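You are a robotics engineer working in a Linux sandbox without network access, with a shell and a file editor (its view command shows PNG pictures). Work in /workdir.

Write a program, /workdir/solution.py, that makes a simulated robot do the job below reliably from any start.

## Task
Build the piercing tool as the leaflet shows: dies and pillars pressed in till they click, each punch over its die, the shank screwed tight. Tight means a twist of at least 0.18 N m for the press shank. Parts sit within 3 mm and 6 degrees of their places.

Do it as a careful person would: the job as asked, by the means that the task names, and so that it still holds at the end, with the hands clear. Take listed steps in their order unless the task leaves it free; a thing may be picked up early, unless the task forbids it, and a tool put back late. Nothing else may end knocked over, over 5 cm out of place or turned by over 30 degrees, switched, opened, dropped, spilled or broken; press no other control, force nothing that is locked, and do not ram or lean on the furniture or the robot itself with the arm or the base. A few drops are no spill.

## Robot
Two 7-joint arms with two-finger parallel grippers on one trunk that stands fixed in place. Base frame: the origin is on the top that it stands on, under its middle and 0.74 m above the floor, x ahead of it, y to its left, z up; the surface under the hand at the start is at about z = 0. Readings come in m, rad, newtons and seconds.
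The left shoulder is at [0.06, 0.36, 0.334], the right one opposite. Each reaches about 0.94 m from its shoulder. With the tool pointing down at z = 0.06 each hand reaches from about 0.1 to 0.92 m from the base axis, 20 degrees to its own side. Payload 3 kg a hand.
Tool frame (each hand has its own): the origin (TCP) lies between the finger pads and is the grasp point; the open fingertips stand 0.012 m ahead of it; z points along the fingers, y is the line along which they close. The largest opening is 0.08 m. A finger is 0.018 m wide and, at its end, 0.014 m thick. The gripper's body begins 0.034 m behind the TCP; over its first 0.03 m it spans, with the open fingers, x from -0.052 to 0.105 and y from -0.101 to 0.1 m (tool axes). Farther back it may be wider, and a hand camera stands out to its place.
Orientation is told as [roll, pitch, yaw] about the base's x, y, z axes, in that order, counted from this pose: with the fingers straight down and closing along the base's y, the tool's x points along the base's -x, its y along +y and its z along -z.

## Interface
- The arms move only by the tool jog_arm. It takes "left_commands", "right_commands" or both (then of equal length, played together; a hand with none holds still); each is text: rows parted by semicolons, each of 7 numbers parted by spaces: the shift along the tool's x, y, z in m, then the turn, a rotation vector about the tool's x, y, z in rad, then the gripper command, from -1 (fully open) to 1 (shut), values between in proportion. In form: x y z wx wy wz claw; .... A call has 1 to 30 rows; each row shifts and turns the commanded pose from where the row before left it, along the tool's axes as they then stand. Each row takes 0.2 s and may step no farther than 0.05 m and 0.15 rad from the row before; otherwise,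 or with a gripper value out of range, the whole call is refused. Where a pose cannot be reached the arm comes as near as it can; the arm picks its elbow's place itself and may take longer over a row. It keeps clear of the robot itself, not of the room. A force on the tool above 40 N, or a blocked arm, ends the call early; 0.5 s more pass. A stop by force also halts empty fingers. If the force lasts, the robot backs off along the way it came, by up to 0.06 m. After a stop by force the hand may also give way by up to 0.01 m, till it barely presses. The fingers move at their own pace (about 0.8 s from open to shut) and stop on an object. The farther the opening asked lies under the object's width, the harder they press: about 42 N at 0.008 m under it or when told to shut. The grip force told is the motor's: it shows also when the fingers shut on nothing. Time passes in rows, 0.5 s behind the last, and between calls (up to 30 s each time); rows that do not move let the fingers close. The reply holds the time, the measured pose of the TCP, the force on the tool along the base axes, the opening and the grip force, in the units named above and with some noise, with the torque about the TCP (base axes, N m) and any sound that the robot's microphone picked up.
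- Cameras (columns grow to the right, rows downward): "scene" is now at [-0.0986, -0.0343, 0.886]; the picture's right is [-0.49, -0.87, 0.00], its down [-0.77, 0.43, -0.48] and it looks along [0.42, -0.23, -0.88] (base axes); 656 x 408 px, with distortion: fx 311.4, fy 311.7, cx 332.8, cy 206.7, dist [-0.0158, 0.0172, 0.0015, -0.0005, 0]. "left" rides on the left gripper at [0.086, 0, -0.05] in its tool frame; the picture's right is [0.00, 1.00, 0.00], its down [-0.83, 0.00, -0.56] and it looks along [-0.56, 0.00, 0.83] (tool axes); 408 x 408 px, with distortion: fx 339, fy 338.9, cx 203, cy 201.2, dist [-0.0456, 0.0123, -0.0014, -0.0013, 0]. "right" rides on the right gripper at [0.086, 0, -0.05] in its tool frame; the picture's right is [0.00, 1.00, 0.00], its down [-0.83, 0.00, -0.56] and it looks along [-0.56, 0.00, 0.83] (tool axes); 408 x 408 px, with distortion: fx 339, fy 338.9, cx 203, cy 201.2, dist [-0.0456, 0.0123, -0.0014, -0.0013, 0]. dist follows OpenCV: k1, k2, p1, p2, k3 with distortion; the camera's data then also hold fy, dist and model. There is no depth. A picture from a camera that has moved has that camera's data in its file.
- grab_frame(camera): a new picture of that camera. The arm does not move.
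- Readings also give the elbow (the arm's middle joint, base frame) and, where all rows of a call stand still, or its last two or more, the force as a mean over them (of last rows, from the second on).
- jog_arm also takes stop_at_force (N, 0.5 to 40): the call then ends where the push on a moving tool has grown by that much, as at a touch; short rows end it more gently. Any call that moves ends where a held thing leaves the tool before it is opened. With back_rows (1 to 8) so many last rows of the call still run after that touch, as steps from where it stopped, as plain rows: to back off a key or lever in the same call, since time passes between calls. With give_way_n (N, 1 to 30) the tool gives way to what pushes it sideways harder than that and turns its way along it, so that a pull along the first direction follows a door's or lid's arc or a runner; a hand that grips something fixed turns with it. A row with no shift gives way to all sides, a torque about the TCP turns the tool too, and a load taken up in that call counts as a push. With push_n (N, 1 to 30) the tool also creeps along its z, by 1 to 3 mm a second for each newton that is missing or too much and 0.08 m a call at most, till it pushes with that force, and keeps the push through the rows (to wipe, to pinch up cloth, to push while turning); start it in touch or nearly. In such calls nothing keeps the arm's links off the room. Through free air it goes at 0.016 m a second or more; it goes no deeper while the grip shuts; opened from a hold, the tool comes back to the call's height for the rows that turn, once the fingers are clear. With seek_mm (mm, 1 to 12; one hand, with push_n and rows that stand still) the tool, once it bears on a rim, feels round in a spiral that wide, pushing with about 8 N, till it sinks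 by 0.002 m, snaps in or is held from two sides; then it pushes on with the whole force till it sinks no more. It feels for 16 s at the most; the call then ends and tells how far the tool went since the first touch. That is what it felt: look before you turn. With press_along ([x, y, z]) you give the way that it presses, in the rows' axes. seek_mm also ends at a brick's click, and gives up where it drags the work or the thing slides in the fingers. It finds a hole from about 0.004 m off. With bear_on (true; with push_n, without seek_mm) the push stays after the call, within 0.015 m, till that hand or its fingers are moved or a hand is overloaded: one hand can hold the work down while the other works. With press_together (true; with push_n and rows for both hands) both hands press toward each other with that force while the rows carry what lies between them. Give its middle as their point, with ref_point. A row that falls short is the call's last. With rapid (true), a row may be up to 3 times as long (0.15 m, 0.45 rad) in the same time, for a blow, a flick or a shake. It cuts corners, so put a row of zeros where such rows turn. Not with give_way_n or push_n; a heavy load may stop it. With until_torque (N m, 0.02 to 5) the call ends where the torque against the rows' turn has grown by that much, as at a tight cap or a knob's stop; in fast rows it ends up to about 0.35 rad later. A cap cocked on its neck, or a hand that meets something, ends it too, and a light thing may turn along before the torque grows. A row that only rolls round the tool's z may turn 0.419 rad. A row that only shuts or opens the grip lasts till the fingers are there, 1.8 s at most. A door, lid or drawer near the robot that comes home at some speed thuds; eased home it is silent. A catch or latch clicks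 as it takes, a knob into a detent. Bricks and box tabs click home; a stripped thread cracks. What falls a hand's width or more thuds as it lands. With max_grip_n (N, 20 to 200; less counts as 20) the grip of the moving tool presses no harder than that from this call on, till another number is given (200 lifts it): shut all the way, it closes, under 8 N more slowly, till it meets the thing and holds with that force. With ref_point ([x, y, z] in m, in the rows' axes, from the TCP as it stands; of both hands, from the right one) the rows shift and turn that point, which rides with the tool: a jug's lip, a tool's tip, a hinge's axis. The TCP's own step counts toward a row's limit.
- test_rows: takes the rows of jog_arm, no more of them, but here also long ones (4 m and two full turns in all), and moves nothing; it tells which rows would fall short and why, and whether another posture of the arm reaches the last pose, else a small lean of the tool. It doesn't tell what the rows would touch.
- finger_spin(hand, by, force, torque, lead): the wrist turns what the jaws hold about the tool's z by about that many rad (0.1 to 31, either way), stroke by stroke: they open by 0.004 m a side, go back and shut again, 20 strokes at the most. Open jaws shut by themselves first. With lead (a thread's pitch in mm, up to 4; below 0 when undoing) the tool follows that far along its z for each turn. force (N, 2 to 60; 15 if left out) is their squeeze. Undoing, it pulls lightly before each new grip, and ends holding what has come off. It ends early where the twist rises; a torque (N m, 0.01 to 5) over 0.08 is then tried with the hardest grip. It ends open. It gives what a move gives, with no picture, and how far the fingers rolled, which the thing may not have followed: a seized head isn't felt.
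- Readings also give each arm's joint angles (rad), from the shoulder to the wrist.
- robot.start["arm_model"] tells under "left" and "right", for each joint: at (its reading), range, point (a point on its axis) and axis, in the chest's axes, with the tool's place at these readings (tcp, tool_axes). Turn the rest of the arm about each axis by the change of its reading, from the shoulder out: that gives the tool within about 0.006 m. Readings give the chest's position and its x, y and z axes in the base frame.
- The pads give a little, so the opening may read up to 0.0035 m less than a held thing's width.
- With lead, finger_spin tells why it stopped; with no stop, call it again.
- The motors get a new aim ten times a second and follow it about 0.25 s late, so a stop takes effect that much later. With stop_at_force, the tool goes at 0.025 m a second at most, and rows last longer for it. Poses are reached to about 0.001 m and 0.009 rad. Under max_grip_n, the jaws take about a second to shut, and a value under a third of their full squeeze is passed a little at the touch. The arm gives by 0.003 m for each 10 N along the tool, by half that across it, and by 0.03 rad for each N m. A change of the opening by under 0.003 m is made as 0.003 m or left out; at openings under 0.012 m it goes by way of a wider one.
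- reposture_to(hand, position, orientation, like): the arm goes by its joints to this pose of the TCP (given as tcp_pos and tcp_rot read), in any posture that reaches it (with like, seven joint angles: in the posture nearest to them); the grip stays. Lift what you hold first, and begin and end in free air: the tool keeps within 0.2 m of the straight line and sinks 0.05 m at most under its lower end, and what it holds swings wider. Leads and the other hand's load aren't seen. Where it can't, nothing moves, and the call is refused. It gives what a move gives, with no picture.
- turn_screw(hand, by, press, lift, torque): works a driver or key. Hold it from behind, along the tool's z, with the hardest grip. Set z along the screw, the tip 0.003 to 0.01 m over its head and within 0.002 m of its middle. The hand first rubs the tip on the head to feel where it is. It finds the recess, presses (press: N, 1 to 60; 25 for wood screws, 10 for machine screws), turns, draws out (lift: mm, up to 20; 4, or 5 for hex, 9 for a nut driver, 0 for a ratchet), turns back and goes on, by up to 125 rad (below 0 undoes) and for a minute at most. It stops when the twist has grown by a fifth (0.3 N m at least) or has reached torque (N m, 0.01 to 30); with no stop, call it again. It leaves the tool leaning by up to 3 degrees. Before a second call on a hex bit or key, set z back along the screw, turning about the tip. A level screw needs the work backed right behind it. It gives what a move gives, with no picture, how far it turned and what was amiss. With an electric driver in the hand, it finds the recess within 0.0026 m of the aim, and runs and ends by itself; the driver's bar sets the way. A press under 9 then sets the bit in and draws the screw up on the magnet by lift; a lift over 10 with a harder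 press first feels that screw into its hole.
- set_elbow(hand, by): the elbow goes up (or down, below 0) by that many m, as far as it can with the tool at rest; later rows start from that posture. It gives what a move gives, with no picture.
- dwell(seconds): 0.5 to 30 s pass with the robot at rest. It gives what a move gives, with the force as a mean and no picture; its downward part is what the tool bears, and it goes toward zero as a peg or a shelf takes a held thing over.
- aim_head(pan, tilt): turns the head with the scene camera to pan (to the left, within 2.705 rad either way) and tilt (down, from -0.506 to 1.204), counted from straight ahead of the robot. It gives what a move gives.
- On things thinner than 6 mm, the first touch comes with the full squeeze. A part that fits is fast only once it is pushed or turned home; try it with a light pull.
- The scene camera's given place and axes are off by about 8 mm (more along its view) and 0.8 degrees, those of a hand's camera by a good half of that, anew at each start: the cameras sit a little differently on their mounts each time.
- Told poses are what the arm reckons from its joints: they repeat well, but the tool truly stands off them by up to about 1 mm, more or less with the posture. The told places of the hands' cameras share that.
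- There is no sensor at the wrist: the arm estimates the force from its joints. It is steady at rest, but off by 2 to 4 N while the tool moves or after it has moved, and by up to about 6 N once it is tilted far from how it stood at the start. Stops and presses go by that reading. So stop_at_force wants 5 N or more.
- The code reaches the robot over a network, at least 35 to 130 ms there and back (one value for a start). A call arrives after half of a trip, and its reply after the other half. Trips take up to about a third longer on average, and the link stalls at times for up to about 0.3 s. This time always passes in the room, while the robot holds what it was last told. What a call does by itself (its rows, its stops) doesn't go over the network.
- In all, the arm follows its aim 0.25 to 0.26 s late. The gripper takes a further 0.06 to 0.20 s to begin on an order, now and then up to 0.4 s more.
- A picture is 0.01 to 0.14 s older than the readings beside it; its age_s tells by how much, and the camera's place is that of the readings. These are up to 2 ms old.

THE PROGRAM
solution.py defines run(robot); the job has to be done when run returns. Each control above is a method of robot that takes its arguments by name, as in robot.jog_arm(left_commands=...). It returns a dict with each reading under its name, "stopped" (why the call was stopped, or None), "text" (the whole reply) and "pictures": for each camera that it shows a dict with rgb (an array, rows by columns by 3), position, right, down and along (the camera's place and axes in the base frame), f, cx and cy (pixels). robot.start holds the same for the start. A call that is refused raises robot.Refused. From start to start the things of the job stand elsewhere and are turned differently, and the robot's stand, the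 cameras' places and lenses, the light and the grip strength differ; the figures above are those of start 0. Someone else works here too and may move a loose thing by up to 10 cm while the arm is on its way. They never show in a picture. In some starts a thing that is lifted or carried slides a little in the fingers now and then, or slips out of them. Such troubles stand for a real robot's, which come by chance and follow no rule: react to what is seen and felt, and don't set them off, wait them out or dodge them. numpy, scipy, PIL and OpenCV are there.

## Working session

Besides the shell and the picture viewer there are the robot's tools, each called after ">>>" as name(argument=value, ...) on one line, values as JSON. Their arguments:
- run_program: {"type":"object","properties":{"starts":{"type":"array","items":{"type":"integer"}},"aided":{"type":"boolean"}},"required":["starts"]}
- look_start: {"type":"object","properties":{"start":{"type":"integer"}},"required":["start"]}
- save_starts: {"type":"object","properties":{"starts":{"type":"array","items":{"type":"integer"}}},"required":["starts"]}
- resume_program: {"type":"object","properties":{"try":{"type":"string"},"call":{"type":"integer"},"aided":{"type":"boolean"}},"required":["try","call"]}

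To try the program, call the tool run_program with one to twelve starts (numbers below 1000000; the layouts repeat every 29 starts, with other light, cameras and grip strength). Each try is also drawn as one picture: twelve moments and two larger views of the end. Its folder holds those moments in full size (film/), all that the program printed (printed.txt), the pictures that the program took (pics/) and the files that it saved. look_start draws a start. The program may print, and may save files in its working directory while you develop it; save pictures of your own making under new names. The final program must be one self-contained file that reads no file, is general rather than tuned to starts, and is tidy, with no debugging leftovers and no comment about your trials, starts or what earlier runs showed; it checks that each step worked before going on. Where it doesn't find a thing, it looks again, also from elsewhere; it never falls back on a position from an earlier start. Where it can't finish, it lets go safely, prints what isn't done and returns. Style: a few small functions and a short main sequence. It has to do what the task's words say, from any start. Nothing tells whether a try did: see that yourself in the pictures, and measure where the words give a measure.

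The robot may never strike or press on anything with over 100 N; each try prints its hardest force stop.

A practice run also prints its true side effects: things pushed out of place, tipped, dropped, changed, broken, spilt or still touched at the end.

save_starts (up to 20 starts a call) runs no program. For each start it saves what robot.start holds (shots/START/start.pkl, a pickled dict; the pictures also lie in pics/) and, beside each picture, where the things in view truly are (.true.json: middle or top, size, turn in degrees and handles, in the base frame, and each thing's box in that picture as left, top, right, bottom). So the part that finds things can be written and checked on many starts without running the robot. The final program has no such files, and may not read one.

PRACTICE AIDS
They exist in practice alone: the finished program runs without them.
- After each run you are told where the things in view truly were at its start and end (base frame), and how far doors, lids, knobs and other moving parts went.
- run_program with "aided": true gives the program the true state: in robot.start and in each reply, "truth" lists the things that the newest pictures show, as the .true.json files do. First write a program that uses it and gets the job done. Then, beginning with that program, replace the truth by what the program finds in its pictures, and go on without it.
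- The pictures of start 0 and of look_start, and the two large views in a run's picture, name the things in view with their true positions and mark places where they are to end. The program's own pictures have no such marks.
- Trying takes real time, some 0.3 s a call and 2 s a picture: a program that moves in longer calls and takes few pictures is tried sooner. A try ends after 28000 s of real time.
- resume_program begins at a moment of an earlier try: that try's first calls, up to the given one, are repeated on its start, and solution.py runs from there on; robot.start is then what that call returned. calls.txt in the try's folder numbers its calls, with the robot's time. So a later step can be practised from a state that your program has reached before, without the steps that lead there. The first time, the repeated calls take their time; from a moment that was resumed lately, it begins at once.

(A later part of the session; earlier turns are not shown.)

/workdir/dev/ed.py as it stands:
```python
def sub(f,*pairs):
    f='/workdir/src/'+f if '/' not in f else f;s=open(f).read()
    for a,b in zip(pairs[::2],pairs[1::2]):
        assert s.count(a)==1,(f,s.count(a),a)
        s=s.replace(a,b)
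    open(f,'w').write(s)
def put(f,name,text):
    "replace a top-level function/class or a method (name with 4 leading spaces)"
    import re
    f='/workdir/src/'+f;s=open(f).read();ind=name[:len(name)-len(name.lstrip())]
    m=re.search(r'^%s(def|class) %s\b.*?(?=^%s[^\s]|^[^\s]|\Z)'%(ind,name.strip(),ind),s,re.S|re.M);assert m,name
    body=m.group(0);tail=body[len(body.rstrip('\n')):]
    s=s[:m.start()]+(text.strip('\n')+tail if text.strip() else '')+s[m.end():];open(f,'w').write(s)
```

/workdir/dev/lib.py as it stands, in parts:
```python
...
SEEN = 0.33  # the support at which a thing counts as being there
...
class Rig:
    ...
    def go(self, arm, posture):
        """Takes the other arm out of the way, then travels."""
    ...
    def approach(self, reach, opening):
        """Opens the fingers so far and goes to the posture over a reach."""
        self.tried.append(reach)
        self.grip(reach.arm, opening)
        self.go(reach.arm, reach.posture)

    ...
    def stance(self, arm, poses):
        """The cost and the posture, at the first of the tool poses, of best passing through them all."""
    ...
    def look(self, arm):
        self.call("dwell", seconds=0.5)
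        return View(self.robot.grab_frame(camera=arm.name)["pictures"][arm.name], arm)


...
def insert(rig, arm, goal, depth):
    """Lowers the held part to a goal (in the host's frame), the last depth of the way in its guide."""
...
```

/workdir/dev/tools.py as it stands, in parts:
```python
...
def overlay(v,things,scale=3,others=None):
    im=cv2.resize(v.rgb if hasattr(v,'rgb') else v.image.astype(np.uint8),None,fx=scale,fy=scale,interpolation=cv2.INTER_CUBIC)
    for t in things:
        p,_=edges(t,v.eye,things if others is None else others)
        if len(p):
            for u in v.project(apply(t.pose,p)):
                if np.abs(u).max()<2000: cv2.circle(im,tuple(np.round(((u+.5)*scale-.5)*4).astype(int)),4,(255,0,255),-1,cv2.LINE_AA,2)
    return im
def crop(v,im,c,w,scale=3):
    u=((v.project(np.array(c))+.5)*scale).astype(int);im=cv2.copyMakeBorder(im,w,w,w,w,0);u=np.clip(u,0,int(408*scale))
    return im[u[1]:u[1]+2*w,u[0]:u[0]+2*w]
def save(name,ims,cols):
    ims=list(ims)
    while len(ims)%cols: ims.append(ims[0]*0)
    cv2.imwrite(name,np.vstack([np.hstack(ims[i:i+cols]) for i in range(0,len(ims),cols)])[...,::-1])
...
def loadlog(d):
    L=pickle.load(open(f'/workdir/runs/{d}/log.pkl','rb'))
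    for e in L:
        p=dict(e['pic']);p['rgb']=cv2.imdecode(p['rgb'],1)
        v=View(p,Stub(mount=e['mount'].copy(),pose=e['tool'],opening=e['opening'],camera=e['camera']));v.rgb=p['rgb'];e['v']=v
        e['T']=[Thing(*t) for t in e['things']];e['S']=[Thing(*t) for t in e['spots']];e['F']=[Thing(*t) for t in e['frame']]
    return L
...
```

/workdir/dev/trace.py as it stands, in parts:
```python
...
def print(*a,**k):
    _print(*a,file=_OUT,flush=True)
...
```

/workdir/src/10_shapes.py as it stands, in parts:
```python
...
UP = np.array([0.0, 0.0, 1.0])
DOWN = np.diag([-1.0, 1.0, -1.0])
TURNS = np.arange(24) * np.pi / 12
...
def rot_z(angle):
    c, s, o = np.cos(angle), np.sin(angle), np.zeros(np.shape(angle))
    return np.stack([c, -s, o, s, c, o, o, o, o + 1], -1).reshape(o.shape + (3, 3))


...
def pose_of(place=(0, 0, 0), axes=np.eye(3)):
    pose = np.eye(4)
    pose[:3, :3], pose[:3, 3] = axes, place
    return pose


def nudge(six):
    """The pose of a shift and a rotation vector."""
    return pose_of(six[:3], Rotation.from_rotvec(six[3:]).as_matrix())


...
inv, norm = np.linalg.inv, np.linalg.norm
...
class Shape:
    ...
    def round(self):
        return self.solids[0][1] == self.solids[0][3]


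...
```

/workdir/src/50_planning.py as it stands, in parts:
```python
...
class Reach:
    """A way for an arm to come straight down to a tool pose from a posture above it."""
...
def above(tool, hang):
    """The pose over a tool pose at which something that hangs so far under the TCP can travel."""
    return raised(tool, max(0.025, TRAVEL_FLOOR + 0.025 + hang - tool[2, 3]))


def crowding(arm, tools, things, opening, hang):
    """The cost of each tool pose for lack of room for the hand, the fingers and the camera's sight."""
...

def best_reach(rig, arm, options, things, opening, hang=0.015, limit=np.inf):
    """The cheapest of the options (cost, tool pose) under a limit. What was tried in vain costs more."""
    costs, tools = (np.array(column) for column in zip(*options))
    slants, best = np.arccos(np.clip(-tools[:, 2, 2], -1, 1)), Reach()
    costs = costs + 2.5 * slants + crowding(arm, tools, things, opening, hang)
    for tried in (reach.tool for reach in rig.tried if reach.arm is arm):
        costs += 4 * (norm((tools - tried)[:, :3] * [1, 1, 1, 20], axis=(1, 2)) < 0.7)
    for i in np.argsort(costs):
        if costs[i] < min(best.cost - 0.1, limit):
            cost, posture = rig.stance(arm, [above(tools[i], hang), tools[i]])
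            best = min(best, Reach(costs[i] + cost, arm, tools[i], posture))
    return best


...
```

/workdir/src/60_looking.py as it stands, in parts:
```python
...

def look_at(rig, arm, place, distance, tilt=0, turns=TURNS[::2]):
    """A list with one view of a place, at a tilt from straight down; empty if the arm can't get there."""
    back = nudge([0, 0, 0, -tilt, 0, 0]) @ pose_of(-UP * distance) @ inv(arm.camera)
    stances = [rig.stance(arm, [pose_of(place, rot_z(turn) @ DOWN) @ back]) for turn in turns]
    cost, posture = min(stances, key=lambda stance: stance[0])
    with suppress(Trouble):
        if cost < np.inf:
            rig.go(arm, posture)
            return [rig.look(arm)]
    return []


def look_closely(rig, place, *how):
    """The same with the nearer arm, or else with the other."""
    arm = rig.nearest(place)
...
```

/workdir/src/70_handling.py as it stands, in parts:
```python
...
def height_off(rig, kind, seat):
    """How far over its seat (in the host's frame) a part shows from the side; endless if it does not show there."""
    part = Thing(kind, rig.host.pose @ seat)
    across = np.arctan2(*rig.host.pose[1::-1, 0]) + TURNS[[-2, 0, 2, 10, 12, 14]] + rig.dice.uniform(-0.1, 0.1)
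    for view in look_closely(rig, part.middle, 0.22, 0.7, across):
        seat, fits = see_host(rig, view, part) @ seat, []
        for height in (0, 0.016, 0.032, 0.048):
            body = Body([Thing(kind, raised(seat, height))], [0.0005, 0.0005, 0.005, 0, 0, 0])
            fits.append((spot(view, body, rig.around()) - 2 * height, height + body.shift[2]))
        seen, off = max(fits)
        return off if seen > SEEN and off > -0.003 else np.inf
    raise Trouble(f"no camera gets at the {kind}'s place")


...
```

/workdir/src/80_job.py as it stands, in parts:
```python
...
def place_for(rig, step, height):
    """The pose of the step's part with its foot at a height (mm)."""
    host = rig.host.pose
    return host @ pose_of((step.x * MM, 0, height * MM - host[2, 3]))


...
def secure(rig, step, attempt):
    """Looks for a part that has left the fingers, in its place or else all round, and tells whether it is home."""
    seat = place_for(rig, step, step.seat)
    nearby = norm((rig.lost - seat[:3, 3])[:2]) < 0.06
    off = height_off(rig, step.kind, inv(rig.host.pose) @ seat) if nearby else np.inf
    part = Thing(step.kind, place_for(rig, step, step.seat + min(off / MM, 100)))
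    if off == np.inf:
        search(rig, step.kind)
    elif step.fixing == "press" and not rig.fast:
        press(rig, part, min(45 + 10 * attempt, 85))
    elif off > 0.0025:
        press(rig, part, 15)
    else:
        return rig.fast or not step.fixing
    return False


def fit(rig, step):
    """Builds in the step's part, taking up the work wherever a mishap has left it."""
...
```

```bash
cd /workdir && cat dev/trace.py dev/tools.py dev/ed.py dev/tr.sh dev/res.sh dev/build.sh dev/exp_inject.py; ls runs
```

```text
# ---- development trace (not part of the final program)
import pickle as _pickle, time as _time, re as _re, traceback as _tb
np.set_printoptions(suppress=True,linewidth=200)
_LOG=[];_RIG=[]
_OUT=open('trace.txt','w');_print=print
def print(*a,**k):
    _print(*a,file=_OUT,flush=True)
def _wrap(owner,name,after=None,before=None):
    f=owner[name] if isinstance(owner,dict) else getattr(owner,name)
    def g(*a,**k):
        if before: before(*a,**k)
        r=f(*a,**k)
        if after: after(r,*a,**k)
        return r
    if isinstance(owner,dict): owner[name]=g
    else: setattr(owner,name,g)
_N=[0]
def _call(r,rig,control,**k):
    _N[0]+=1;rep=rig.reply
    if control=='dwell' and not rep.get('heard'): return
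    arm=rig.arms[k.get('hand','left' if 'left_commands' in k else 'right')=='right']
    extra={q:v for q,v in rep.items() if not any(q.startswith(p) for p in('left','right','chest','head','text','time','truth','pictures','stops so','stopped in')) and v is not None}
    if 'stopped' in extra: extra['stopped']=_re.sub(r'; the commanded pose.*','',extra['stopped']).replace('the force on the tool changed by as much as was asked','force')
    if control=='reposture_to' and abs(arm.joints-k['like']).max()>.15: extra['OFF']=(arm.joints.round(2).tolist(),np.round(k['like'],2).tolist())
    foot=' foot %s'%((arm.pose@arm.load.pose)[:3,3]*1e3).round(1) if arm.load else ''
    print('    #%d %s %s t%.0f'%(_N[0],control[:3],arm.name[0],rep['time']),(arm.pose[:3,3]*1e3).round(1),'F',arm.force,'w%.1f'%(arm.opening*1e3)+foot,'sl%.2f'%arm.slack(arm.joints),extra or '')
_wrap(Rig,'call',_call)
def _look(rig,arm):
    rig.call('dwell',seconds=.5);r=rig.robot.grab_frame(camera=arm.name);_N[0]+=1;v=View(r['pictures'][arm.name],arm);v.n=len(_LOG);p=dict(r['pictures'][arm.name])
    p['rgb']=cv2.imencode('.png',np.asarray(p['rgb'],np.uint8))[1]
    _LOG.append(dict(call=_N[0],h=arm.name,pic=p,tool=arm.pose.copy(),camera=arm.camera,opening=arm.opening,mount=arm.mount.copy(),truth=r.get('truth'),things=[(t.kind,t.pose.copy()) for t in rig.things],frame=[(t.kind,t.pose.copy()) for t in rig.frame],built=[rig.things.index(t) for t in rig.built if t in rig.things],load=arm.load and (arm.load.kind,arm.load.pose.copy()),spots=[]))
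    return v
Rig.look=_look
def _spot(r,view,body,others=()):
    if _Q[0]: return
    print('   spot v%d'%view.n,body.things[0].kind,'%.2f'%r,(body.shift*1e3).round(1));_LOG[view.n]['spots']+=[(t.kind,t.pose.copy()) for t in body.things]
_Q=[0];_G=globals()
_wrap(_G,'spot',_spot)
def _cal(r,views,things,others):
    _Q[0]=0;print('  cal',[t.kind for t in things],{id(v.mount):(v.mount*1e3).round(1) for v in views}.values(),np.round([support([v],things[:1]) for v in views],2))
_wrap(_G,'calibrate',_cal,lambda *a:_Q.__setitem__(0,1))
_wrap(_G,'find',lambda r,*a,**k:r and print('  find',[(t.kind,round(float(getattr(t,'score',0)),2),(t.place*1e3).round().tolist(),round(float(np.degrees(np.arccos(np.clip(t.pose[2,2],-1,1)))))) for t in r]))
_wrap(_G,'take_stock',lambda r,rig,v,**k:print('  missing',missing(rig)))
_wrap(_G,'fit',None,lambda rig,step,*a:print('==',step.kind,step.x,'call',_N[0],'cpu%.0f'%_time.process_time()))
_wrap(_G,'take',None,lambda rig,c:print('  take',c.take.arm.name,c.part.kind,(c.part.place*1e3).round(1),'slant %.2f'%np.arcsin(c.take.tool[2,0]),'cost %.1f+%.1f'%(c.take.cost,c.put.cost)))
for _n in('set_down','drag','press','inspect','search','follow_tool','withdraw'): _wrap(_G,_n,None,lambda *a,n=_n:print('  >>',n,'#%d'%_N[0]))
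_wrap(_G,'height_off',lambda r,*a:print('  seated %.1f'%(r*1e3)))
def _state(rig):
    return dict(arms=[{**vars(a),'load':a.load and (a.load.kind,a.load.pose)} for a in rig.arms],things=[(t.kind,t.pose) for t in rig.things],frame=[(t.kind,t.pose) for t in rig.frame],built=[rig.things.index(t) for t in rig.built if t in rig.things],rest={k:v for k,v in vars(rig).items() if k not in('arms','things','frame','built','robot','reply','tried','doubted','dice')},last=_LAST[:])
_STATES={};_LAST=[]
def _keep(key): _STATES[key]=_pickle.dumps(_state(_RIG[0]))
_wrap(Rig,'call',None,lambda rig,control,**k:_LAST.__setitem__(slice(None),[control,k]))
_wrap(Rig,'travel',None,lambda rig,arm,goal:setattr(rig,'dbg_goal',(arm.name,goal)))
_wrap(_G,'fit',None,lambda rig,*a:_N[0] in _STATES or _keep(_N[0]))
_wrap(Rig,'__init__',lambda r,rig,robot:_RIG.append(rig))
_init=Trouble.__init__
Trouble.__init__=lambda s,*a:(print('!! #%d'%_N[0],*a),_keep('T%d'%_N[0]),_init(s,*a))[2]
def _restore(rig,st):
    rig.things=[Thing(*t) for t in st['things']];rig.frame=[Thing(*t) for t in st['frame']];rig.built=[rig.things[i] for i in st['built']];vars(rig).update(st['rest']);rig.arms=[];rig.tried=[];rig.doubted=[];rig.dice=np.random.default_rng(0)
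    for d in st['arms']:
        a=Arm.__new__(Arm);vars(a).update(d);a.load=a.load and Thing(*a.load);rig.arms.append(a)
def _resume(folder,call):
    st=_pickle.loads(_pickle.load(open(f'/workdir/runs/{folder}/states.pkl','rb'))[call]);_N[0]=int(str(call).strip('T'))
    def init(rig,robot):
        rig.robot,rig.reply=robot,robot.start;_restore(rig,st);_RIG.append(rig)
    Rig.__init__=init;_G['survey']=lambda rig:None;del STEPS[:len(st['built'])-1]
_run=run
def run(robot):
    try: _run(robot)
    except Exception: print(_tb.format_exc());raise
    finally: _pickle.dump(_LOG,open('log.pkl','wb'));_pickle.dump(_STATES,open('states.pkl','wb'));print('end cpu%.0f'%_time.process_time());_OUT.close()
import sys,pickle,json,glob,time; sys.path[:0]=['/workdir/dev','/workdir/tmp']
from lib import *
import lib
N={'die shoe':'shoe','black stripper plate':'stripper','blue die spring':'spring','orange punch plate':'punch plate','stripper collar':'collar','pillar and punch holder':'holder','guide pillar':'pillar','large die button':'large die','small die button':'small die','large piercing punch':'large punch','small piercing punch':'small punch','press shank':'shank'}
def overlay(v,things,scale=3,others=None):
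    im=cv2.resize(v.rgb if hasattr(v,'rgb') else v.image.astype(np.uint8),None,fx=scale,fy=scale,interpolation=cv2.INTER_CUBIC)
    for t in things:
        p,_=edges(t,v.eye,things if others is None else others)
        if len(p):
            for u in v.project(apply(t.pose,p)):
                if np.abs(u).max()<2000: cv2.circle(im,tuple(np.round(((u+.5)*scale-.5)*4).astype(int)),4,(255,0,255),-1,cv2.LINE_AA,2)
    return im
def crop(v,im,c,w,scale=3):
    u=((v.project(np.array(c))+.5)*scale).astype(int);im=cv2.copyMakeBorder(im,w,w,w,w,0);u=np.clip(u,0,int(408*scale))
    return im[u[1]:u[1]+2*w,u[0]:u[0]+2*w]
def save(name,ims,cols):
    ims=list(ims)
    while len(ims)%cols: ims.append(ims[0]*0)
    cv2.imwrite(name,np.vstack([np.hstack(ims[i:i+cols]) for i in range(0,len(ims),cols)])[...,::-1])
def true_things(truth):
    out=[]
    for t in truth:
        P=pose_of(t['centre'][:2]+[t['foot_top_z'][0]],rot_z(np.radians(t['yaw'])))
        if t['name'] in N and t['tilt']<5: out.append(Thing(N[t['name']],P))
    return out

class Stub:
    def __init__(s,**k): s.__dict__.update(k)
OFFSET=np.array([0,-.0423,-.0908])
def mkview(pic,tool,opening,mount):
    v=View(pic,Stub(mount=mount,pose=tool,opening=opening,camera=inv(pose_of(-OFFSET))));v.rgb=pic['rgb'];return v
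def survey(s):
    d=pickle.load(open(f'/workdir/runs/007_start{s}/survey.pkl','rb'));M={'left':np.zeros(6),'right':np.zeros(6)};V=[]
    for w in d['views']:
        h,r=w['h'],w['read']
        V.append(mkview(w['pic'],pose_of(r[h+'_tcp_pos'],Rotation.from_euler('xyz',r[h+'_tcp_rot']).as_matrix()@DOWN),r[h+'_gripper_width'],M[h]))
    return V,M,d['truth']
FRAME=[Thing("mast foot", np.eye(4)), Thing("mast", pose_of((-0.007, 0, 0.11), rot_y(-0.2)))]+[Thing('arm base',pose_of((.06,y,0))) for y in(.36,-.36)]
KINDS=[k for k in list(SHAPES)[:12] if k!='pillar']
def loadlog(d):
    L=pickle.load(open(f'/workdir/runs/{d}/log.pkl','rb'))
    for e in L:
        p=dict(e['pic']);p['rgb']=cv2.imdecode(p['rgb'],1)
        v=View(p,Stub(mount=e['mount'].copy(),pose=e['tool'],opening=e['opening'],camera=e['camera']));v.rgb=p['rgb'];e['v']=v
        e['T']=[Thing(*t) for t in e['things']];e['S']=[Thing(*t) for t in e['spots']];e['F']=[Thing(*t) for t in e['frame']]
    return L
def show(d,ids,out,cols=3,w=200,scale=3,centre=None):
    L=loadlog(d);ims=[]
    for i in ids:
        e=L[i];v=e['v'];im=overlay(v,e['S'] or e['T'],scale)
        im=crop(v,im,apply(e['tool'],[0,0,.015]) if centre is None else centre,w,scale) if w else im
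        ims.append(cv2.putText(np.ascontiguousarray(im),str(i),(3,16),0,.6,(255,255,0),2))
    save(out,ims,cols)
np.set_printoptions(suppress=True,linewidth=200,precision=4)
def loadstate(folder,key):
    st=pickle.loads(pickle.load(open(f'/workdir/runs/{folder}/states.pkl','rb'))[key]);rig=Rig.__new__(Rig)
    rig.things=[Thing(*t) for t in st['things']];rig.frame=[Thing(*t) for t in st['frame']];rig.built=[rig.things[i] for i in st['built']];vars(rig).update(st['rest']);rig.arms=[];rig.tried=[];rig.doubted=[];rig.dice=np.random.default_rng(0);rig.last=st['last']
    for d in st['arms']:
        a=Arm.__new__(Arm);vars(a).update(d);a.load=a.load and Thing(*a.load);rig.arms.append(a)
    return rig
def sub(f,*pairs):
    f='/workdir/src/'+f if '/' not in f else f;s=open(f).read()
    for a,b in zip(pairs[::2],pairs[1::2]):
        assert s.count(a)==1,(f,s.count(a),a)
        s=s.replace(a,b)
    open(f,'w').write(s)
def put(f,name,text):
    "replace a top-level function/class or a method (name with 4 leading spaces)"
    import re
    f='/workdir/src/'+f;s=open(f).read();ind=name[:len(name)-len(name.lstrip())]
    m=re.search(r'^%s(def|class) %s\b.*?(?=^%s[^\s]|^[^\s]|\Z)'%(ind,name.strip(),ind),s,re.S|re.M);assert m,name
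    body=m.group(0);tail=body[len(body.rstrip('\n')):]
    s=s[:m.start()]+(text.strip('\n')+tail if text.strip() else '')+s[m.end():];open(f,'w').write(s)
#!/bin/sh
# brief trace: tr.sh run [from-pattern] [extra egrep]
grep -E "^==|^!!|take|stopped|heard|seated|Error|DROP|  find|>> (sea|ins|dra|fol|set)${3:+|$3}" /workdir/runs/$1/trace.txt | grep -v refused | awk -v p="${2:-.}" '$0~p{f=1} f' | sed -e 's/  */ /g' -e "s/stopped in row [0-9]* ([a-z]* hand): //" -e 's/ -\?0\. / 0 /g' -e 's/ -\?0\. / 0 /g' -e "s/ sl[0-9.]* / /" -e "s/'stopped': //" -e 's/\.0,/,/g' | cut -c1-130
#!/bin/sh
# res.sh FOLDER CALL [extra.py]: build a solution that resumes from a saved state
cd /workdir; echo "_resume('$1',$2)" > tmp/_res.py; sh dev/build.sh dev/trace.py tmp/_res.py $3
#!/bin/sh
cd /workdir; cat src/*.py > dev/lib.py; cat dev/lib.py "$@" > solution.py; python3 -c "import ast;ast.parse(open('solution.py').read())"
_DONE=set()
def _drop(r,rig,carry):
    arm=carry.take.arm;k=arm.load.kind
    if k not in TOPPLED or len(rig.built) in _DONE: return
    _DONE.add(len(rig.built));print('DROP',k);dice=np.random.default_rng(_N[0]);up=arm.aim
    rig.slide(arm,raised(up,-.03*(k!='pillar'))@pose_of(axes=rot_y(-(.8 if 'die' in k or k=='spring' else .2)*(1 if up[2,0]<.3 else -1))))
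    arm.claw=-1;rig.jog(arm,[np.r_[dice.normal(0,.01,2),0,0,0,0]]*3);arm.aim=arm.pose;rig.slide(arm,up);rig.grip(arm,0)
_wrap(_G,'take',_drop)
004_start0
006_start0
007_start0
007_start13
007_start16
007_start2
007_start47
007_start7
008_start9
009_start9
010_start1
010_start17
010_start8
011_start1
011_start17
011_start8
012_start17
013_start1
013_start17
013_start8
014_start17
015_start23
016_start23
017_start8
018_start30
018_start37
018_start52
018_start56
019_start12
019_start25
019_start27
019_start6
020_start11
020_start13
020_start25
020_start28
020_start47
020_start6
021_start30
021_start37
021_start52
022_start10
022_start3
023_start10
023_start3
```

```bash
cd /workdir && grep -n "v96\|v95\|v97" runs/023_start3/trace.txt | head -20; grep -n "seated" runs/023_start*/trace.txt runs/022*/trace.txt; cat > tmp/h1.py <<'E'
import sys;sys.path.insert(0,'/workdir/dev')
from tools import *
L=loadlog('023_start3');e=L[96];v=e['v']
T=e['T'];built=[T[i] for i in e['built']]
print([(t.kind,(t.place*1e3).round(1)) for t in e['S']])
print([(t['name'],t['centre'],t['foot_top_z'],t['tilt']) for t in e['truth']])
S=e['S']
ims=[crop(v,overlay(v,[t],3,T),S[-4].middle,300) for t in S[-4:]]
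save('tmp/o.png',ims,2)
E
python3 tmp/h1.py
```

```text
485:   spot v95 pillar 0.57 [ 0.1  0.1 -1.  -0.7  2.5 -0. ]
486:   spot v95 pillar 0.64 [ -0.1  -0.    0.5  -1.5 -13.9   0. ]
487:   spot v95 pillar 0.67 [  0.5  -0.1  -1.8  -2.8 -57.2   0. ]
488:   spot v95 pillar 0.68 [  0.1  -0.1  -1.3  -2.1 -57.6   0. ]
489:   spot v95 shoe 0.71 [ 0.3 -0.2 -0.4  0.  -0.  -5. ]
499:   spot v96 shoe 0.74 [ 0.7  0.7 -0.2  0.  -0.   0.4]
500:   spot v96 pillar 0.42 [ 0.1 -0.1 -6.   0.   0.   0. ]
501:   spot v96 pillar 0.40 [  0.1   0.  -14.9   0.    0.    0. ]
502:   spot v96 pillar 0.29 [  0.1   0.1 -12.2   0.    0.    0. ]
503:   spot v96 pillar 0.19 [-0.1  0.1 -3.   0.   0.   0. ]
runs/023_start10/trace.txt:155:  seated 0.8
runs/023_start10/trace.txt:174:  seated -0.5
runs/023_start10/trace.txt:288:  seated 0.9
runs/023_start10/trace.txt:308:  seated -0.3
runs/023_start10/trace.txt:425:  seated 1.0
runs/023_start10/trace.txt:443:  seated -0.3
runs/023_start3/trace.txt:115:  seated 0.9
runs/023_start3/trace.txt:137:  seated -0.4
runs/023_start3/trace.txt:259:  seated 1.0
runs/023_start3/trace.txt:280:  seated -0.0
runs/023_start3/trace.txt:504:  seated inf
runs/023_start3/trace.txt:557:  seated inf
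runs/023_start3/trace.txt:618:  seated inf
runs/023_start3/trace.txt:674:  seated inf
runs/023_start3/trace.txt:730:  seated inf
runs/023_start3/trace.txt:780:  seated inf
runs/023_start3/trace.txt:830:  seated inf
runs/022_start10/trace.txt:133:  seated 0.6
runs/022_start10/trace.txt:161:  seated -0.4
runs/022_start10/trace.txt:274:  seated 1.0
runs/022_start10/trace.txt:304:  seated -0.1
runs/022_start3/trace.txt:111:  seated 1.4
runs/022_start3/trace.txt:139:  seated 0.1
[('shoe', array([261.8, 313.6,  -0.2])), ('large die', array([252.1, 326.3,   8.8])), ('small die', array([271.6, 300.9,   8.8])), ('pillar', array([230.2, 354.6,  -2.2])), ('pillar', array([230.2, 354.8,   4.9])), ('pillar', array([230.2, 354.9,  23.6])), ('pillar', array([230. , 354.9,  48.8]))]
[('die shoe', [0.262, 0.314, 0.01], [0.0, 0.02], 0), ('stripper collar', [0.381, 0.117, 0.006], [0.0, 0.012], 0), ('blue die spring', [0.117, 0.007, 0.014], [0.0, 0.028], 0), ('stripper collar', [0.171, -0.046, 0.006], [0.0, 0.012], 0), ('blue die spring', [0.376, 0.182, 0.014], [0.0, 0.028], 0), ('large piercing punch', [0.468, 0.212, 0.031], [0.0, 0.062], 0), ('small piercing punch', [0.224, 0.101, 0.031], [0.0, 0.062], 0), ('black stripper plate', [0.221, 0.197, 0.005], [0.0, 0.01], 0), ('orange punch plate', [0.271, 0.022, 0.018], [0.0, 0.036], 0), ('guide pillar', [0.23, 0.354, 0.052], [0.005, 0.099], 0), ('guide pillar', [0.507, 0.358, 0.032], [0.022, 0.042], 90), ('large die button', [0.252, 0.326, 0.019], [0.009, 0.028], 0), ('small die button', [0.272, 0.301, 0.019], [0.009, 0.028], 0), ('press shank', [0.696, 0.344, 0.018], [0.0, 0.036], 0), ('pillar and punch holder', [0.516, 0.364, 0.012], [0.0, 0.024], 0), ('piercing tool leaflet', [0.487, 0.003, 0.133], [0.0, 0.265], 0)]
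```

View /workdir/tmp/o.png

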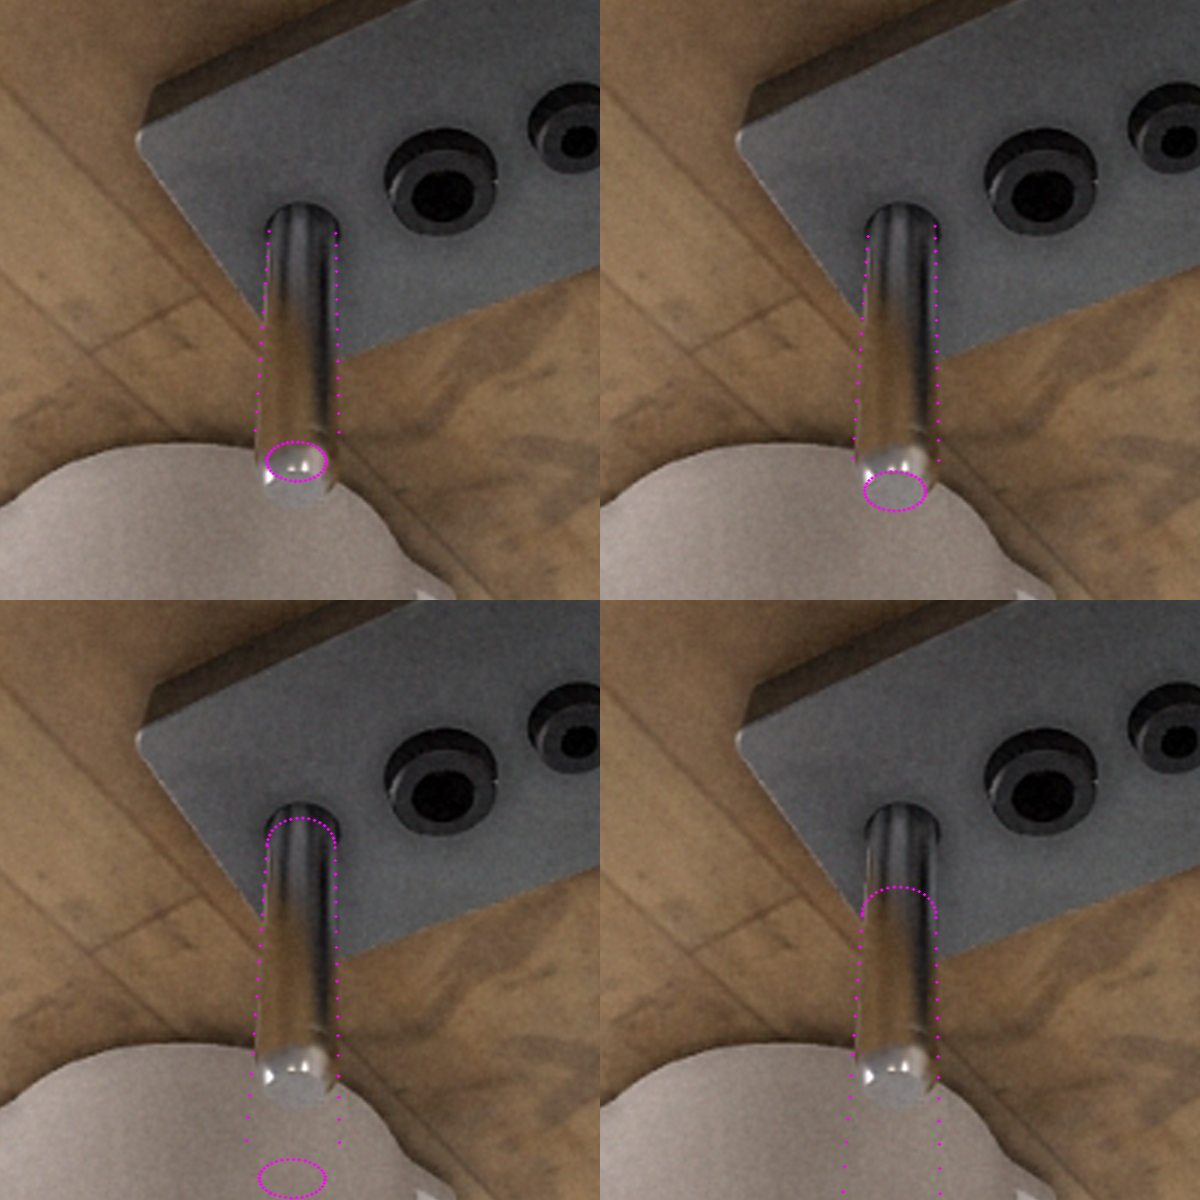

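```bash
cd /workdir && sh dev/tr.sh 023_start10 "== pillar" "spot v.* pillar|missing" | cut -c1-150 | head -90; cat tmp/slips.py
```

```text
== pillar -52 call 317 cpu67
 take left pillar [161.2 -87.3 5. ] slant 0.00 cost 0.5+0.1
 spot v50 pillar 0.51 [-0. 0 0 0 0 0.]
 spot v51 pillar 0.70 [-0.1 -0.3 0 0 0 0 ]
DROP pillar
 #334 jog l t593 [159.2 -94.1 209.2] F [-1. -1.9 0.3] w79.9 foot [143.1 -94.6 126.9] {'heard': 'thud'}
!! #335 the pillar slipped out
 >> search #337
 missing ['pillar']
 missing []
 take left pillar [161.2 -87.3 5. ] slant 0.00 cost 0.8+0.1
 spot v54 pillar 0.31 [ 6.2 15.5 0 0 0 0 ]
!! #350 the pillar is not where it was
 >> search #352
 find [('holder', 0.68, [175, -109, 0.0], 0)]
 missing ['pillar']
 missing ['pillar']
 missing ['pillar']
 missing ['pillar']
 find [('pillar', 0.42, [225, 376, 8.0], 90)]
 missing []
 >> inspect #408
 take left pillar [134. -43.2 5. ] slant 0.50 cost 2.0+1.5
 spot v71 pillar 0.64 [-0.5 0 0 0 0 0 ]
 spot v72 pillar 0.77 [ 0.2 -0.2 0 0 0 0 ]
 spot v73 pillar 0.90 [ 0.1 0.3 0.3 3. -0.5 0 ]
 spot v73 pillar 0.90 [-0.2 0.3 0.8 3. 1.4 0 ]
 spot v73 pillar 0.91 [-0.2 0.3 0.9 2.9 1.8 0 ]
 spot v73 pillar 0.90 [-0.3 0.3 0.9 3. 2. 0 ]
 spot v74 pillar 0.82 [ 0.1 0.3 0.3 2.7 -0.4 0 ]
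 spot v74 pillar 0.83 [-0.2 0.3 0.8 2.5 1.6 0 ]
 spot v74 pillar 0.83 [-0.3 0.3 0.9 2.6 2.2 0 ]
 spot v74 pillar 0.82 [-0.3 0.3 1. 2.3 2.5 0 ]
 spot v75 pillar 0.88 [-0.4 0.1 1. 0 0 0 ]
 spot v75 pillar 0.88 [ -0.3 0.2 -14.9 0 0 0 ]
 spot v75 pillar 0.46 [ -0.2 0.1 -22.5 0 0 0 ]
 spot v75 pillar 0.31 [ -0.3 0.1 -13.4 0 0 0 ]
 seated 1.0
 #448 jog l t768 [ 297.1 -196.6 111.6] F [-1.1 -0.5 2.5] w0.0 {'force'}
 #451 jog l t771 [ 297.2 -196.9 110.3] F [-2.7 4.7 22.3] w0.0 {'heard': 'snap'}
 spot v76 pillar 0.86 [-0. 0 -0.3 0 0 0 ]
 spot v76 pillar 0.86 [ 0 0.1 -16.1 0 0 0 ]
 spot v76 pillar 0.49 [ 0.1 -0.2 -1.5 0 0 0 ]
 spot v76 pillar 0.48 [ 0.1 0 -17.3 0 0 0 ]
 seated -0.3
== pillar 52 call 457 cpu82
!! #459 no hand can bring the pillar to its place
!! #461 no hand can bring the pillar to its place
!! #463 no hand can bring the pillar to its place
!! #465 no hand can bring the pillar to its place
!! #467 no hand can bring the pillar to its place
!! #469 no hand can bring the pillar to its place
!! #471 no hand can bring the pillar to its place
!! #473 no hand can bring the pillar to its place
!! #475 no hand can bring the pillar to its place
!! #477 no hand can bring the pillar to its place
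!! #479 no hand can bring the pillar to its place
!! #481 no hand can bring the pillar to its place
!! #483 no hand can bring the pillar to its place
!! #485 no hand can bring the pillar to its place
!! #487 no hand can bring the pillar to its place
!! #489 no hand can bring the pillar to its place
!! #489 the pillar could not be built in
import sys;sys.path[:0]=['dev']
from tools import *
import os
for d in sys.argv[1:]:
    if not os.path.exists(f'runs/{d}/log.pkl'): continue
    L=pickle.load(open(f'runs/{d}/log.pkl','rb'));last=None;out=[]
    for i,e in enumerate(L):
        if e['load'] and e['truth']:
            k,P=e['load'];W=e['tool']@P;mid=apply(W,UP*SHAPES[k].height/2)
            c=[t for t in e['truth'] if N.get(t['name'])==k]
            if not c: continue
            t=min(c,key=lambda t:norm(np.array(t['centre'])-mid));d_=(np.array(t['centre'])-mid)*1e3
            if last!=k or norm(d_)>2 or t['tilt']>2: out.append(f"{i}:{k} {d_.round(1)} t{t['tilt']}" if norm(d_)>1.5 or t['tilt']>1.5 else '.')
            last=k
        else: last=None
    print(d,' '.join(out))
```

```bash
cd /workdir/dev && python3 - <<'E'
from ed import *
put('50_planning.py','best_reach','''
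def repeats(rig, arm, tools):
    """The cost of each tool pose for having been tried before in this step."""
    return sum(4 * (norm((tools - reach.tool)[:, :3] * [1, 1, 1, 20], axis=(1, 2)) < 0.7)
               for reach in rig.tried if reach.arm is arm) + np.zeros(len(tools))


def best_reach(rig, arm, options, things, opening, hang=0.015, limit=np.inf):
    """The cheapest of the options (cost, tool pose) under a limit."""
    costs, tools = (np.array(column) for column in zip(*options))
    slants, best = np.arccos(np.clip(-tools[:, 2, 2], -1, 1)), Reach()
    costs = costs + 2.5 * slants + crowding(arm, tools, things, opening, hang) + repeats(rig, arm, tools)
    for i in np.argsort(costs):
        if costs[i] < min(best.cost - 0.1, limit):
            cost, posture = rig.stance(arm, [above(tools[i], hang), tools[i]])
            best = min(best, Reach(costs[i] + cost, arm, tools[i], posture))
    return best
''')
put('60_looking.py','look_at','''
def look_at(rig, arm, place, distance, tilt=0, turns=TURNS[::2]):
    """A list with one view of a place, at a tilt from straight down; empty if the arm can't get there."""
    back = nudge([0, 0, 0, -tilt, 0, 0]) @ pose_of(-UP * distance) @ inv(arm.camera)
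    tools, best = np.array([pose_of(place, rot_z(turn) @ DOWN) @ back for turn in turns]), Reach()
    for tool, extra in zip(tools, repeats(rig, arm, tools)):
        cost, posture = rig.stance(arm, [tool])
        best = min(best, Reach(cost + extra, arm, tool, posture))
    with suppress(Trouble):
        if best.arm:
            rig.approach(best, arm.opening)
            return [rig.look(arm)]
    return []
''')
sub('60_looking.py','            rig.approach(best, arm.opening)\n','            rig.tried.append(best)\n            rig.go(arm, best.posture)\n')
sub('70_handling.py',' + rig.dice.uniform(-0.1, 0.1)','','''        seen, off = max(fits)
        return off if seen > SEEN and off > -0.003 else np.inf
''','''        return max([(SEEN, np.inf)] + [fit for fit in fits if fit[1] > -0.003])[1]
''')
sub('80_job.py','''    seat = place_for(rig, step, step.seat)
    nearby''','''    if step.fixing == "press" and rig.fast:
        return True
    seat = place_for(rig, step, step.seat)
    nearby''','''    elif step.fixing == "press" and not rig.fast:''','''    elif step.fixing == "press":''')
E
cd /workdir; sh dev/build.sh dev/trace.py
```

```text
(no output)
```

>>> run_program(starts=[3,10,4,5], aided=true)

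```text
start 3: the program ran to its end; ended at 607 s after 334 calls; force stops 0; side effects: none; picture: runs/024_start3/film.png
truly, at the start (base frame, m): die shoe middle [0.262, 0.314, 0.01], turned -52.0 degrees; stripper collar middle [0.381, 0.117, 0.006], turned 120.0 degrees; blue die spring middle [0.117, 0.007, 0.014], turned -66.0 degrees; stripper collar middle [0.171, -0.046, 0.006], turned -26.0 degrees; blue die spring middle [0.376, 0.182, 0.014], turned -127.0 degrees; large piercing punch middle [0.468, 0.212, 0.031], turned 31.0 degrees; small piercing punch middle [0.224, 0.101, 0.031], turned 180.0 degrees; black stripper plate middle [0.221, 0.197, 0.005], turned -33.0 degrees; orange punch plate middle [0.271, 0.022, 0.018], turned 43.0 degrees; guide pillar middle [0.572, 0.418, 0.052], turned -136.0 degrees; guide pillar middle [0.535, 0.382, 0.052], turned -136.0 degrees; large die button middle [0.41, 0.263, 0.01], turned 53.0 degrees; small die button middle [0.384, 0.453, 0.01], turned -167.0 degrees; press shank middle [0.696, 0.344, 0.018], turned 62.0 degrees; piercing tool leaflet middle [0.485, -0.009, 0.133], turned -126.0 degrees; pillar and punch holder middle [0.516, 0.364, 0.012], turned -136.0 degrees
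truly, at the end (base frame, m): die shoe middle [0.262, 0.314, 0.01], turned -52.0 degrees; stripper collar middle [0.381, 0.117, 0.006], turned 120.0 degrees; blue die spring middle [0.117, 0.007, 0.014], turned -66.0 degrees; stripper collar middle [0.171, -0.046, 0.006], turned -26.0 degrees; blue die spring middle [0.376, 0.182, 0.014], turned -127.0 degrees; large piercing punch middle [0.468, 0.212, 0.031], turned 31.0 degrees; small piercing punch middle [0.224, 0.101, 0.031], turned 180.0 degrees; black stripper plate middle [0.221, 0.197, 0.005], turned -33.0 degrees; orange punch plate middle [0.271, 0.022, 0.018], turned 43.0 degrees; guide pillar middle [0.23, 0.356, 0.145], turned -173.0 degrees; guide pillar middle [0.23, 0.355, 0.051], turned -22.0 degrees; large die button middle [0.252, 0.326, 0.019], turned 173.0 degrees; small die button middle [0.272, 0.301, 0.019], turned 109.0 degrees; press shank middle [0.696, 0.344, 0.018], turned 62.0 degrees

start 10: the program ran to its end; ended at 1158 s after 605 calls; force stops 0; side effects: none; picture: runs/024_start10/film.png
truly, at the start (base frame, m): die shoe middle [0.332, -0.233, 0.01], turned -45.0 degrees; stripper collar middle [0.592, -0.322, 0.006], turned 83.0 degrees; blue die spring middle [0.249, -0.283, 0.014], turned 173.0 degrees; stripper collar middle [0.415, -0.334, 0.006], turned -55.0 degrees; blue die spring middle [0.469, -0.429, 0.014], turned 19.0 degrees; large piercing punch middle [0.365, -0.353, 0.031], turned -16.0 degrees; small piercing punch middle [0.355, -0.07, 0.031], turned 1.0 degrees; black stripper plate middle [0.573, -0.467, 0.005], turned -165.0 degrees; orange punch plate middle [0.479, -0.219, 0.018], turned -54.0 degrees; guide pillar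 middle [0.134, -0.043, 0.052], turned -58.0 degrees; guide pillar middle [0.161, -0.087, 0.052], turned -58.0 degrees; large die button middle [0.255, 0.053, 0.01], turned -51.0 degrees; small die button middle [0.083, 0.064, 0.01], turned -25.0 degrees; press shank middle [0.37, -0.138, 0.018], turned -41.0 degrees; piercing tool leaflet middle [0.563, -0.042, 0.133], turned -44.0 degrees; reducer leaflet middle [0.605, 0.323, 0.133], turned 135.0 degrees
truly, at the end (base frame, m): die shoe middle [0.333, -0.234, 0.01], turned -45.0 degrees; blue die spring middle [0.296, -0.197, 0.056], turned -112.0 degrees; blue die spring middle [0.369, -0.271, 0.056], turned -27.0 degrees; large piercing punch middle [0.321, -0.223, 0.065], turned -57.0 degrees; black stripper plate middle [0.332, -0.234, 0.037], turned -45.0 degrees; orange punch plate middle [0.333, -0.234, 0.088], turned -44.0 degrees; guide pillar middle [0.369, -0.27, 0.051], turned -135.0 degrees; guide pillar middle [0.296, -0.197, 0.051], turned 76.0 degrees; press shank middle [0.333, -0.234, 0.114], turned 123.0 degrees

start 4: the simulator could not run this start; take another

start 5: the program ran to its end; ended at 1129 s after 640 calls; force stops 0; side effects: none; picture: runs/024_start5/film.png
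truly, at the start (base frame, m): die shoe middle [0.279, 0.275, 0.01], turned 56.0 degrees; stripper collar middle [0.187, 0.045, 0.006], turned -49.0 degrees; blue die spring middle [0.276, -0.022, 0.014], turned -132.0 degrees; stripper collar middle [0.408, 0.06, 0.006], turned -49.0 degrees; blue die spring middle [0.094, 0.21, 0.014], turned -175.0 degrees; large piercing punch middle [0.291, 0.114, 0.031], turned 63.0 degrees; small piercing punch middle [0.455, 0.493, 0.031], turned 85.0 degrees; black stripper plate middle [0.12, 0.107, 0.005], turned 14.0 degrees; orange punch plate middle [0.209, -0.144, 0.018], turned -169.0 degrees; guide pillar middle [0.533, 0.367, 0.052], turned -134.0 degrees; guide pillar middle [0.496, 0.33, 0.052], turned -134.0 degrees; large die button middle [0.449, 0.189, 0.01], turned -76.0 degrees; small die button middle [0.264, 0.396, 0.01], turned 58.0 degrees; press shank middle [0.372, 0.17, 0.018], turned 140.0 degrees; piercing tool leaflet middle [0.594, 0.035, 0.133], turned -139.0 degrees; pillar and punch holder middle [0.478, 0.311, 0.012], turned -134.0 degrees
truly, at the end (base frame, m): die shoe middle [0.279, 0.276, 0.01], turned 56.0 degrees; small piercing punch middle [0.288, 0.289, 0.065], turned -136.0 degrees; black stripper plate middle [0.279, 0.276, 0.037], turned 56.0 degrees; orange punch plate middle [0.279, 0.276, 0.088], turned 57.0 degrees; guide pillar middle [0.308, 0.319, 0.051], turned -93.0 degrees; guide pillar middle [0.25, 0.233, 0.051], turned -93.0 degrees; press shank middle [0.279, 0.276, 0.114], turned 163.0 degrees
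```

```bash
cd /workdir; sh dev/tr.sh 024_start3 "== pillar" "spot v.* (pillar|shoe)|missing" | cut -c1-150 | head -90
```

```text
== pillar -52 call 198 cpu37
 take right pillar [534.8 382.5 5. ] slant -0.50 cost 2.0+1.8
 spot v34 pillar 0.80 [0.4 0.4 0 0 0 0 ]
 spot v35 pillar 0.60 [-0.5 -0.9 0 0 0 0 ]
 spot v36 pillar 0.76 [-0.3 -0.2 0.2 0.8 -6.3 0 ]
 spot v36 pillar 0.76 [-0.1 -0.2 0.3 1. -9.7 0 ]
 spot v36 pillar 0.78 [ 1.2 -0.2 0.3 1.2 -26.4 0 ]
 spot v36 pillar 0.78 [ 1.5 -0.2 0.3 1.2 -30.1 0 ]
 spot v36 shoe 0.67 [-1. -0.3 0 0 0 7.8]
 spot v37 pillar 0.61 [-0. -0.3 -0.6 0.7 3.2 0 ]
 spot v37 pillar 0.69 [ 0.4 -0.3 -1.1 -0.3 4.3 0 ]
 spot v37 pillar 0.66 [ 1.4 -0.2 0.3 1.7 -26.8 0 ]
 spot v37 pillar 0.67 [ 4.8 -0.3 -0.6 -0.5 -56.3 0 ]
 spot v37 shoe 0.74 [ -0.1 -0.3 -0.1 0 0 -11.4]
 spot v38 pillar 0.66 [-0.3 0 0.5 -0.7 -0.8 0 ]
 spot v38 pillar 0.72 [ 0.3 0 0 -1.7 -1.2 0 ]
 spot v38 pillar 0.74 [ 1.6 -0.1 0.1 -1.6 -19.3 0 ]
 spot v38 pillar 0.74 [ 1.7 -0.1 0.1 -1.5 -20.8 0 ]
 spot v38 shoe 0.74 [-0.1 0 -0.1 0 0 -0.2]
 spot v39 shoe 0.73 [ 0.6 0.4 0.1 0 0 -0.1]
 spot v39 pillar 0.39 [ 0.1 -0.1 -6.2 0 0 0 ]
 spot v39 pillar 0.19 [ 0 0 -3.2 0 0 0 ]
 spot v39 pillar 0.22 [ 0.1 0 -10.5 0 0 0 ]
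 spot v39 pillar 0.17 [ 0.1 0 -9.7 0 0 0 ]
 seated inf
 >> search #233
 missing ['pillar']
 missing ['pillar']
 find [('pillar', 0.65, [443, 87, 8.0], 90)]
 missing []
 >> inspect #244
 take left pillar [572.4 418.3 5. ] slant 0.75 cost 2.1+3.7
 spot v45 pillar 0.81 [-0. -0.2 0 0 0 0 ]
 spot v46 pillar 0.83 [-0.1 0.2 0 0 0 0 ]
 spot v47 pillar 0.83 [ 0.3 0.2 0.2 2.7 -0.8 0 ]
 spot v47 pillar 0.83 [ 0.2 0.2 0.5 2.6 -0.2 0 ]
 spot v47 pillar 0.83 [ 0.2 0.2 0.4 2.6 -0.4 0 ]
 spot v47 pillar 0.83 [ 0.2 0.2 0.4 2.7 -0.4 0 ]
 spot v47 shoe 0.65 [-0.8 0 -0.1 0 0 5.3]
 #276 jog l t461 [230.4 355.2 187.3] F [1.1 1. 5. ] w15.3 foot [229.9 355.4 99.5] {'force'}
 spot v48 pillar 0.79 [0.3 0.2 0.1 3.5 3.5 0 ]
 spot v48 pillar 0.78 [0.2 0.2 0.4 3.5 5.2 0 ]
 spot v48 pillar 0.78 [0.2 0.2 0.4 3.5 6.3 0 ]
 spot v48 pillar 0.78 [0.2 0.2 0.4 3.4 5.5 0 ]
 spot v48 shoe 0.66 [ 0.5 -0.2 0.1 0 0 -1. ]
 #279 jog l t464 [230.7 355.2 187.1] F [-0.5 1.2 4.1] w15.3 foot [230.2 355.4 99.3] {'force'}
 spot v49 pillar 0.78 [0.3 0.2 0.1 3.6 4.4 0 ]
 spot v49 pillar 0.77 [0.2 0.2 0.4 3.5 6.5 0 ]
 spot v49 pillar 0.77 [0.2 0.2 0.4 3.5 6.4 0 ]
 spot v49 pillar 0.77 [0.2 0.2 0.4 3.5 6.9 0 ]
 spot v49 shoe 0.66 [-0.3 0.1 0.1 0 0 -1.2]
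 #282 jog l t466 [230.9 355.3 187.1] F [1.4 0.7 2.6] w15.3 foot [230.4 355.5 99.3] {'force'}
 spot v50 pillar 0.80 [0.2 0.2 0.1 3.5 3.9 0 ]
 spot v50 pillar 0.80 [0.2 0.2 0.4 3.3 5.2 0 ]
 spot v50 pillar 0.80 [ 0.2 0.2 0.3 3.3 5.4 0 ]
 spot v50 pillar 0.80 [ 0.2 0.2 0.4 3.2 5.5 0 ]
 spot v50 shoe 0.66 [ 0 -0.2 0.1 0 0 0.5]
 #285 jog l t469 [229.9 355.3 186.7] F [0. 3. 0.6] w15.3 foot [229.2 355.5 98.9] {'force', 'heard': 'snap'}
 #286 jog l t470 [230.3 355.3 185.8] F [0.4 2.5 1.6] w15.3 foot [229.7 355.5 98. ] {'force'}
 #287 jog l t471 [230.5 355.3 185.8] F [-0.2 2.5 1.8] w15.3 foot [229.8 355.5 98. ] {'force'}
== pillar 52 call 296 cpu50
!! #298 no hand can bring the pillar to its place
!! #300 no hand can bring the pillar to its place
!! #302 no hand can bring the pillar to its place
!! #304 no hand can bring the pillar to its place
!! #306 no hand can bring the pillar to its place
!! #308 no hand can bring the pillar to its place
!! #310 no hand can bring the pillar to its place
!! #312 no hand can bring the pillar to its place
!! #314 no hand can bring the pillar to its place
!! #316 no hand can bring the pillar to its place
!! #318 no hand can bring the pillar to its place
!! #320 no hand can bring the pillar to its place
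!! #322 no hand can bring the pillar to its place
!! #324 no hand can bring the pillar to its place
!! #326 no hand can bring the pillar to its place
!! #328 no hand can bring the pillar to its place
!! #328 the pillar could not be built in
```

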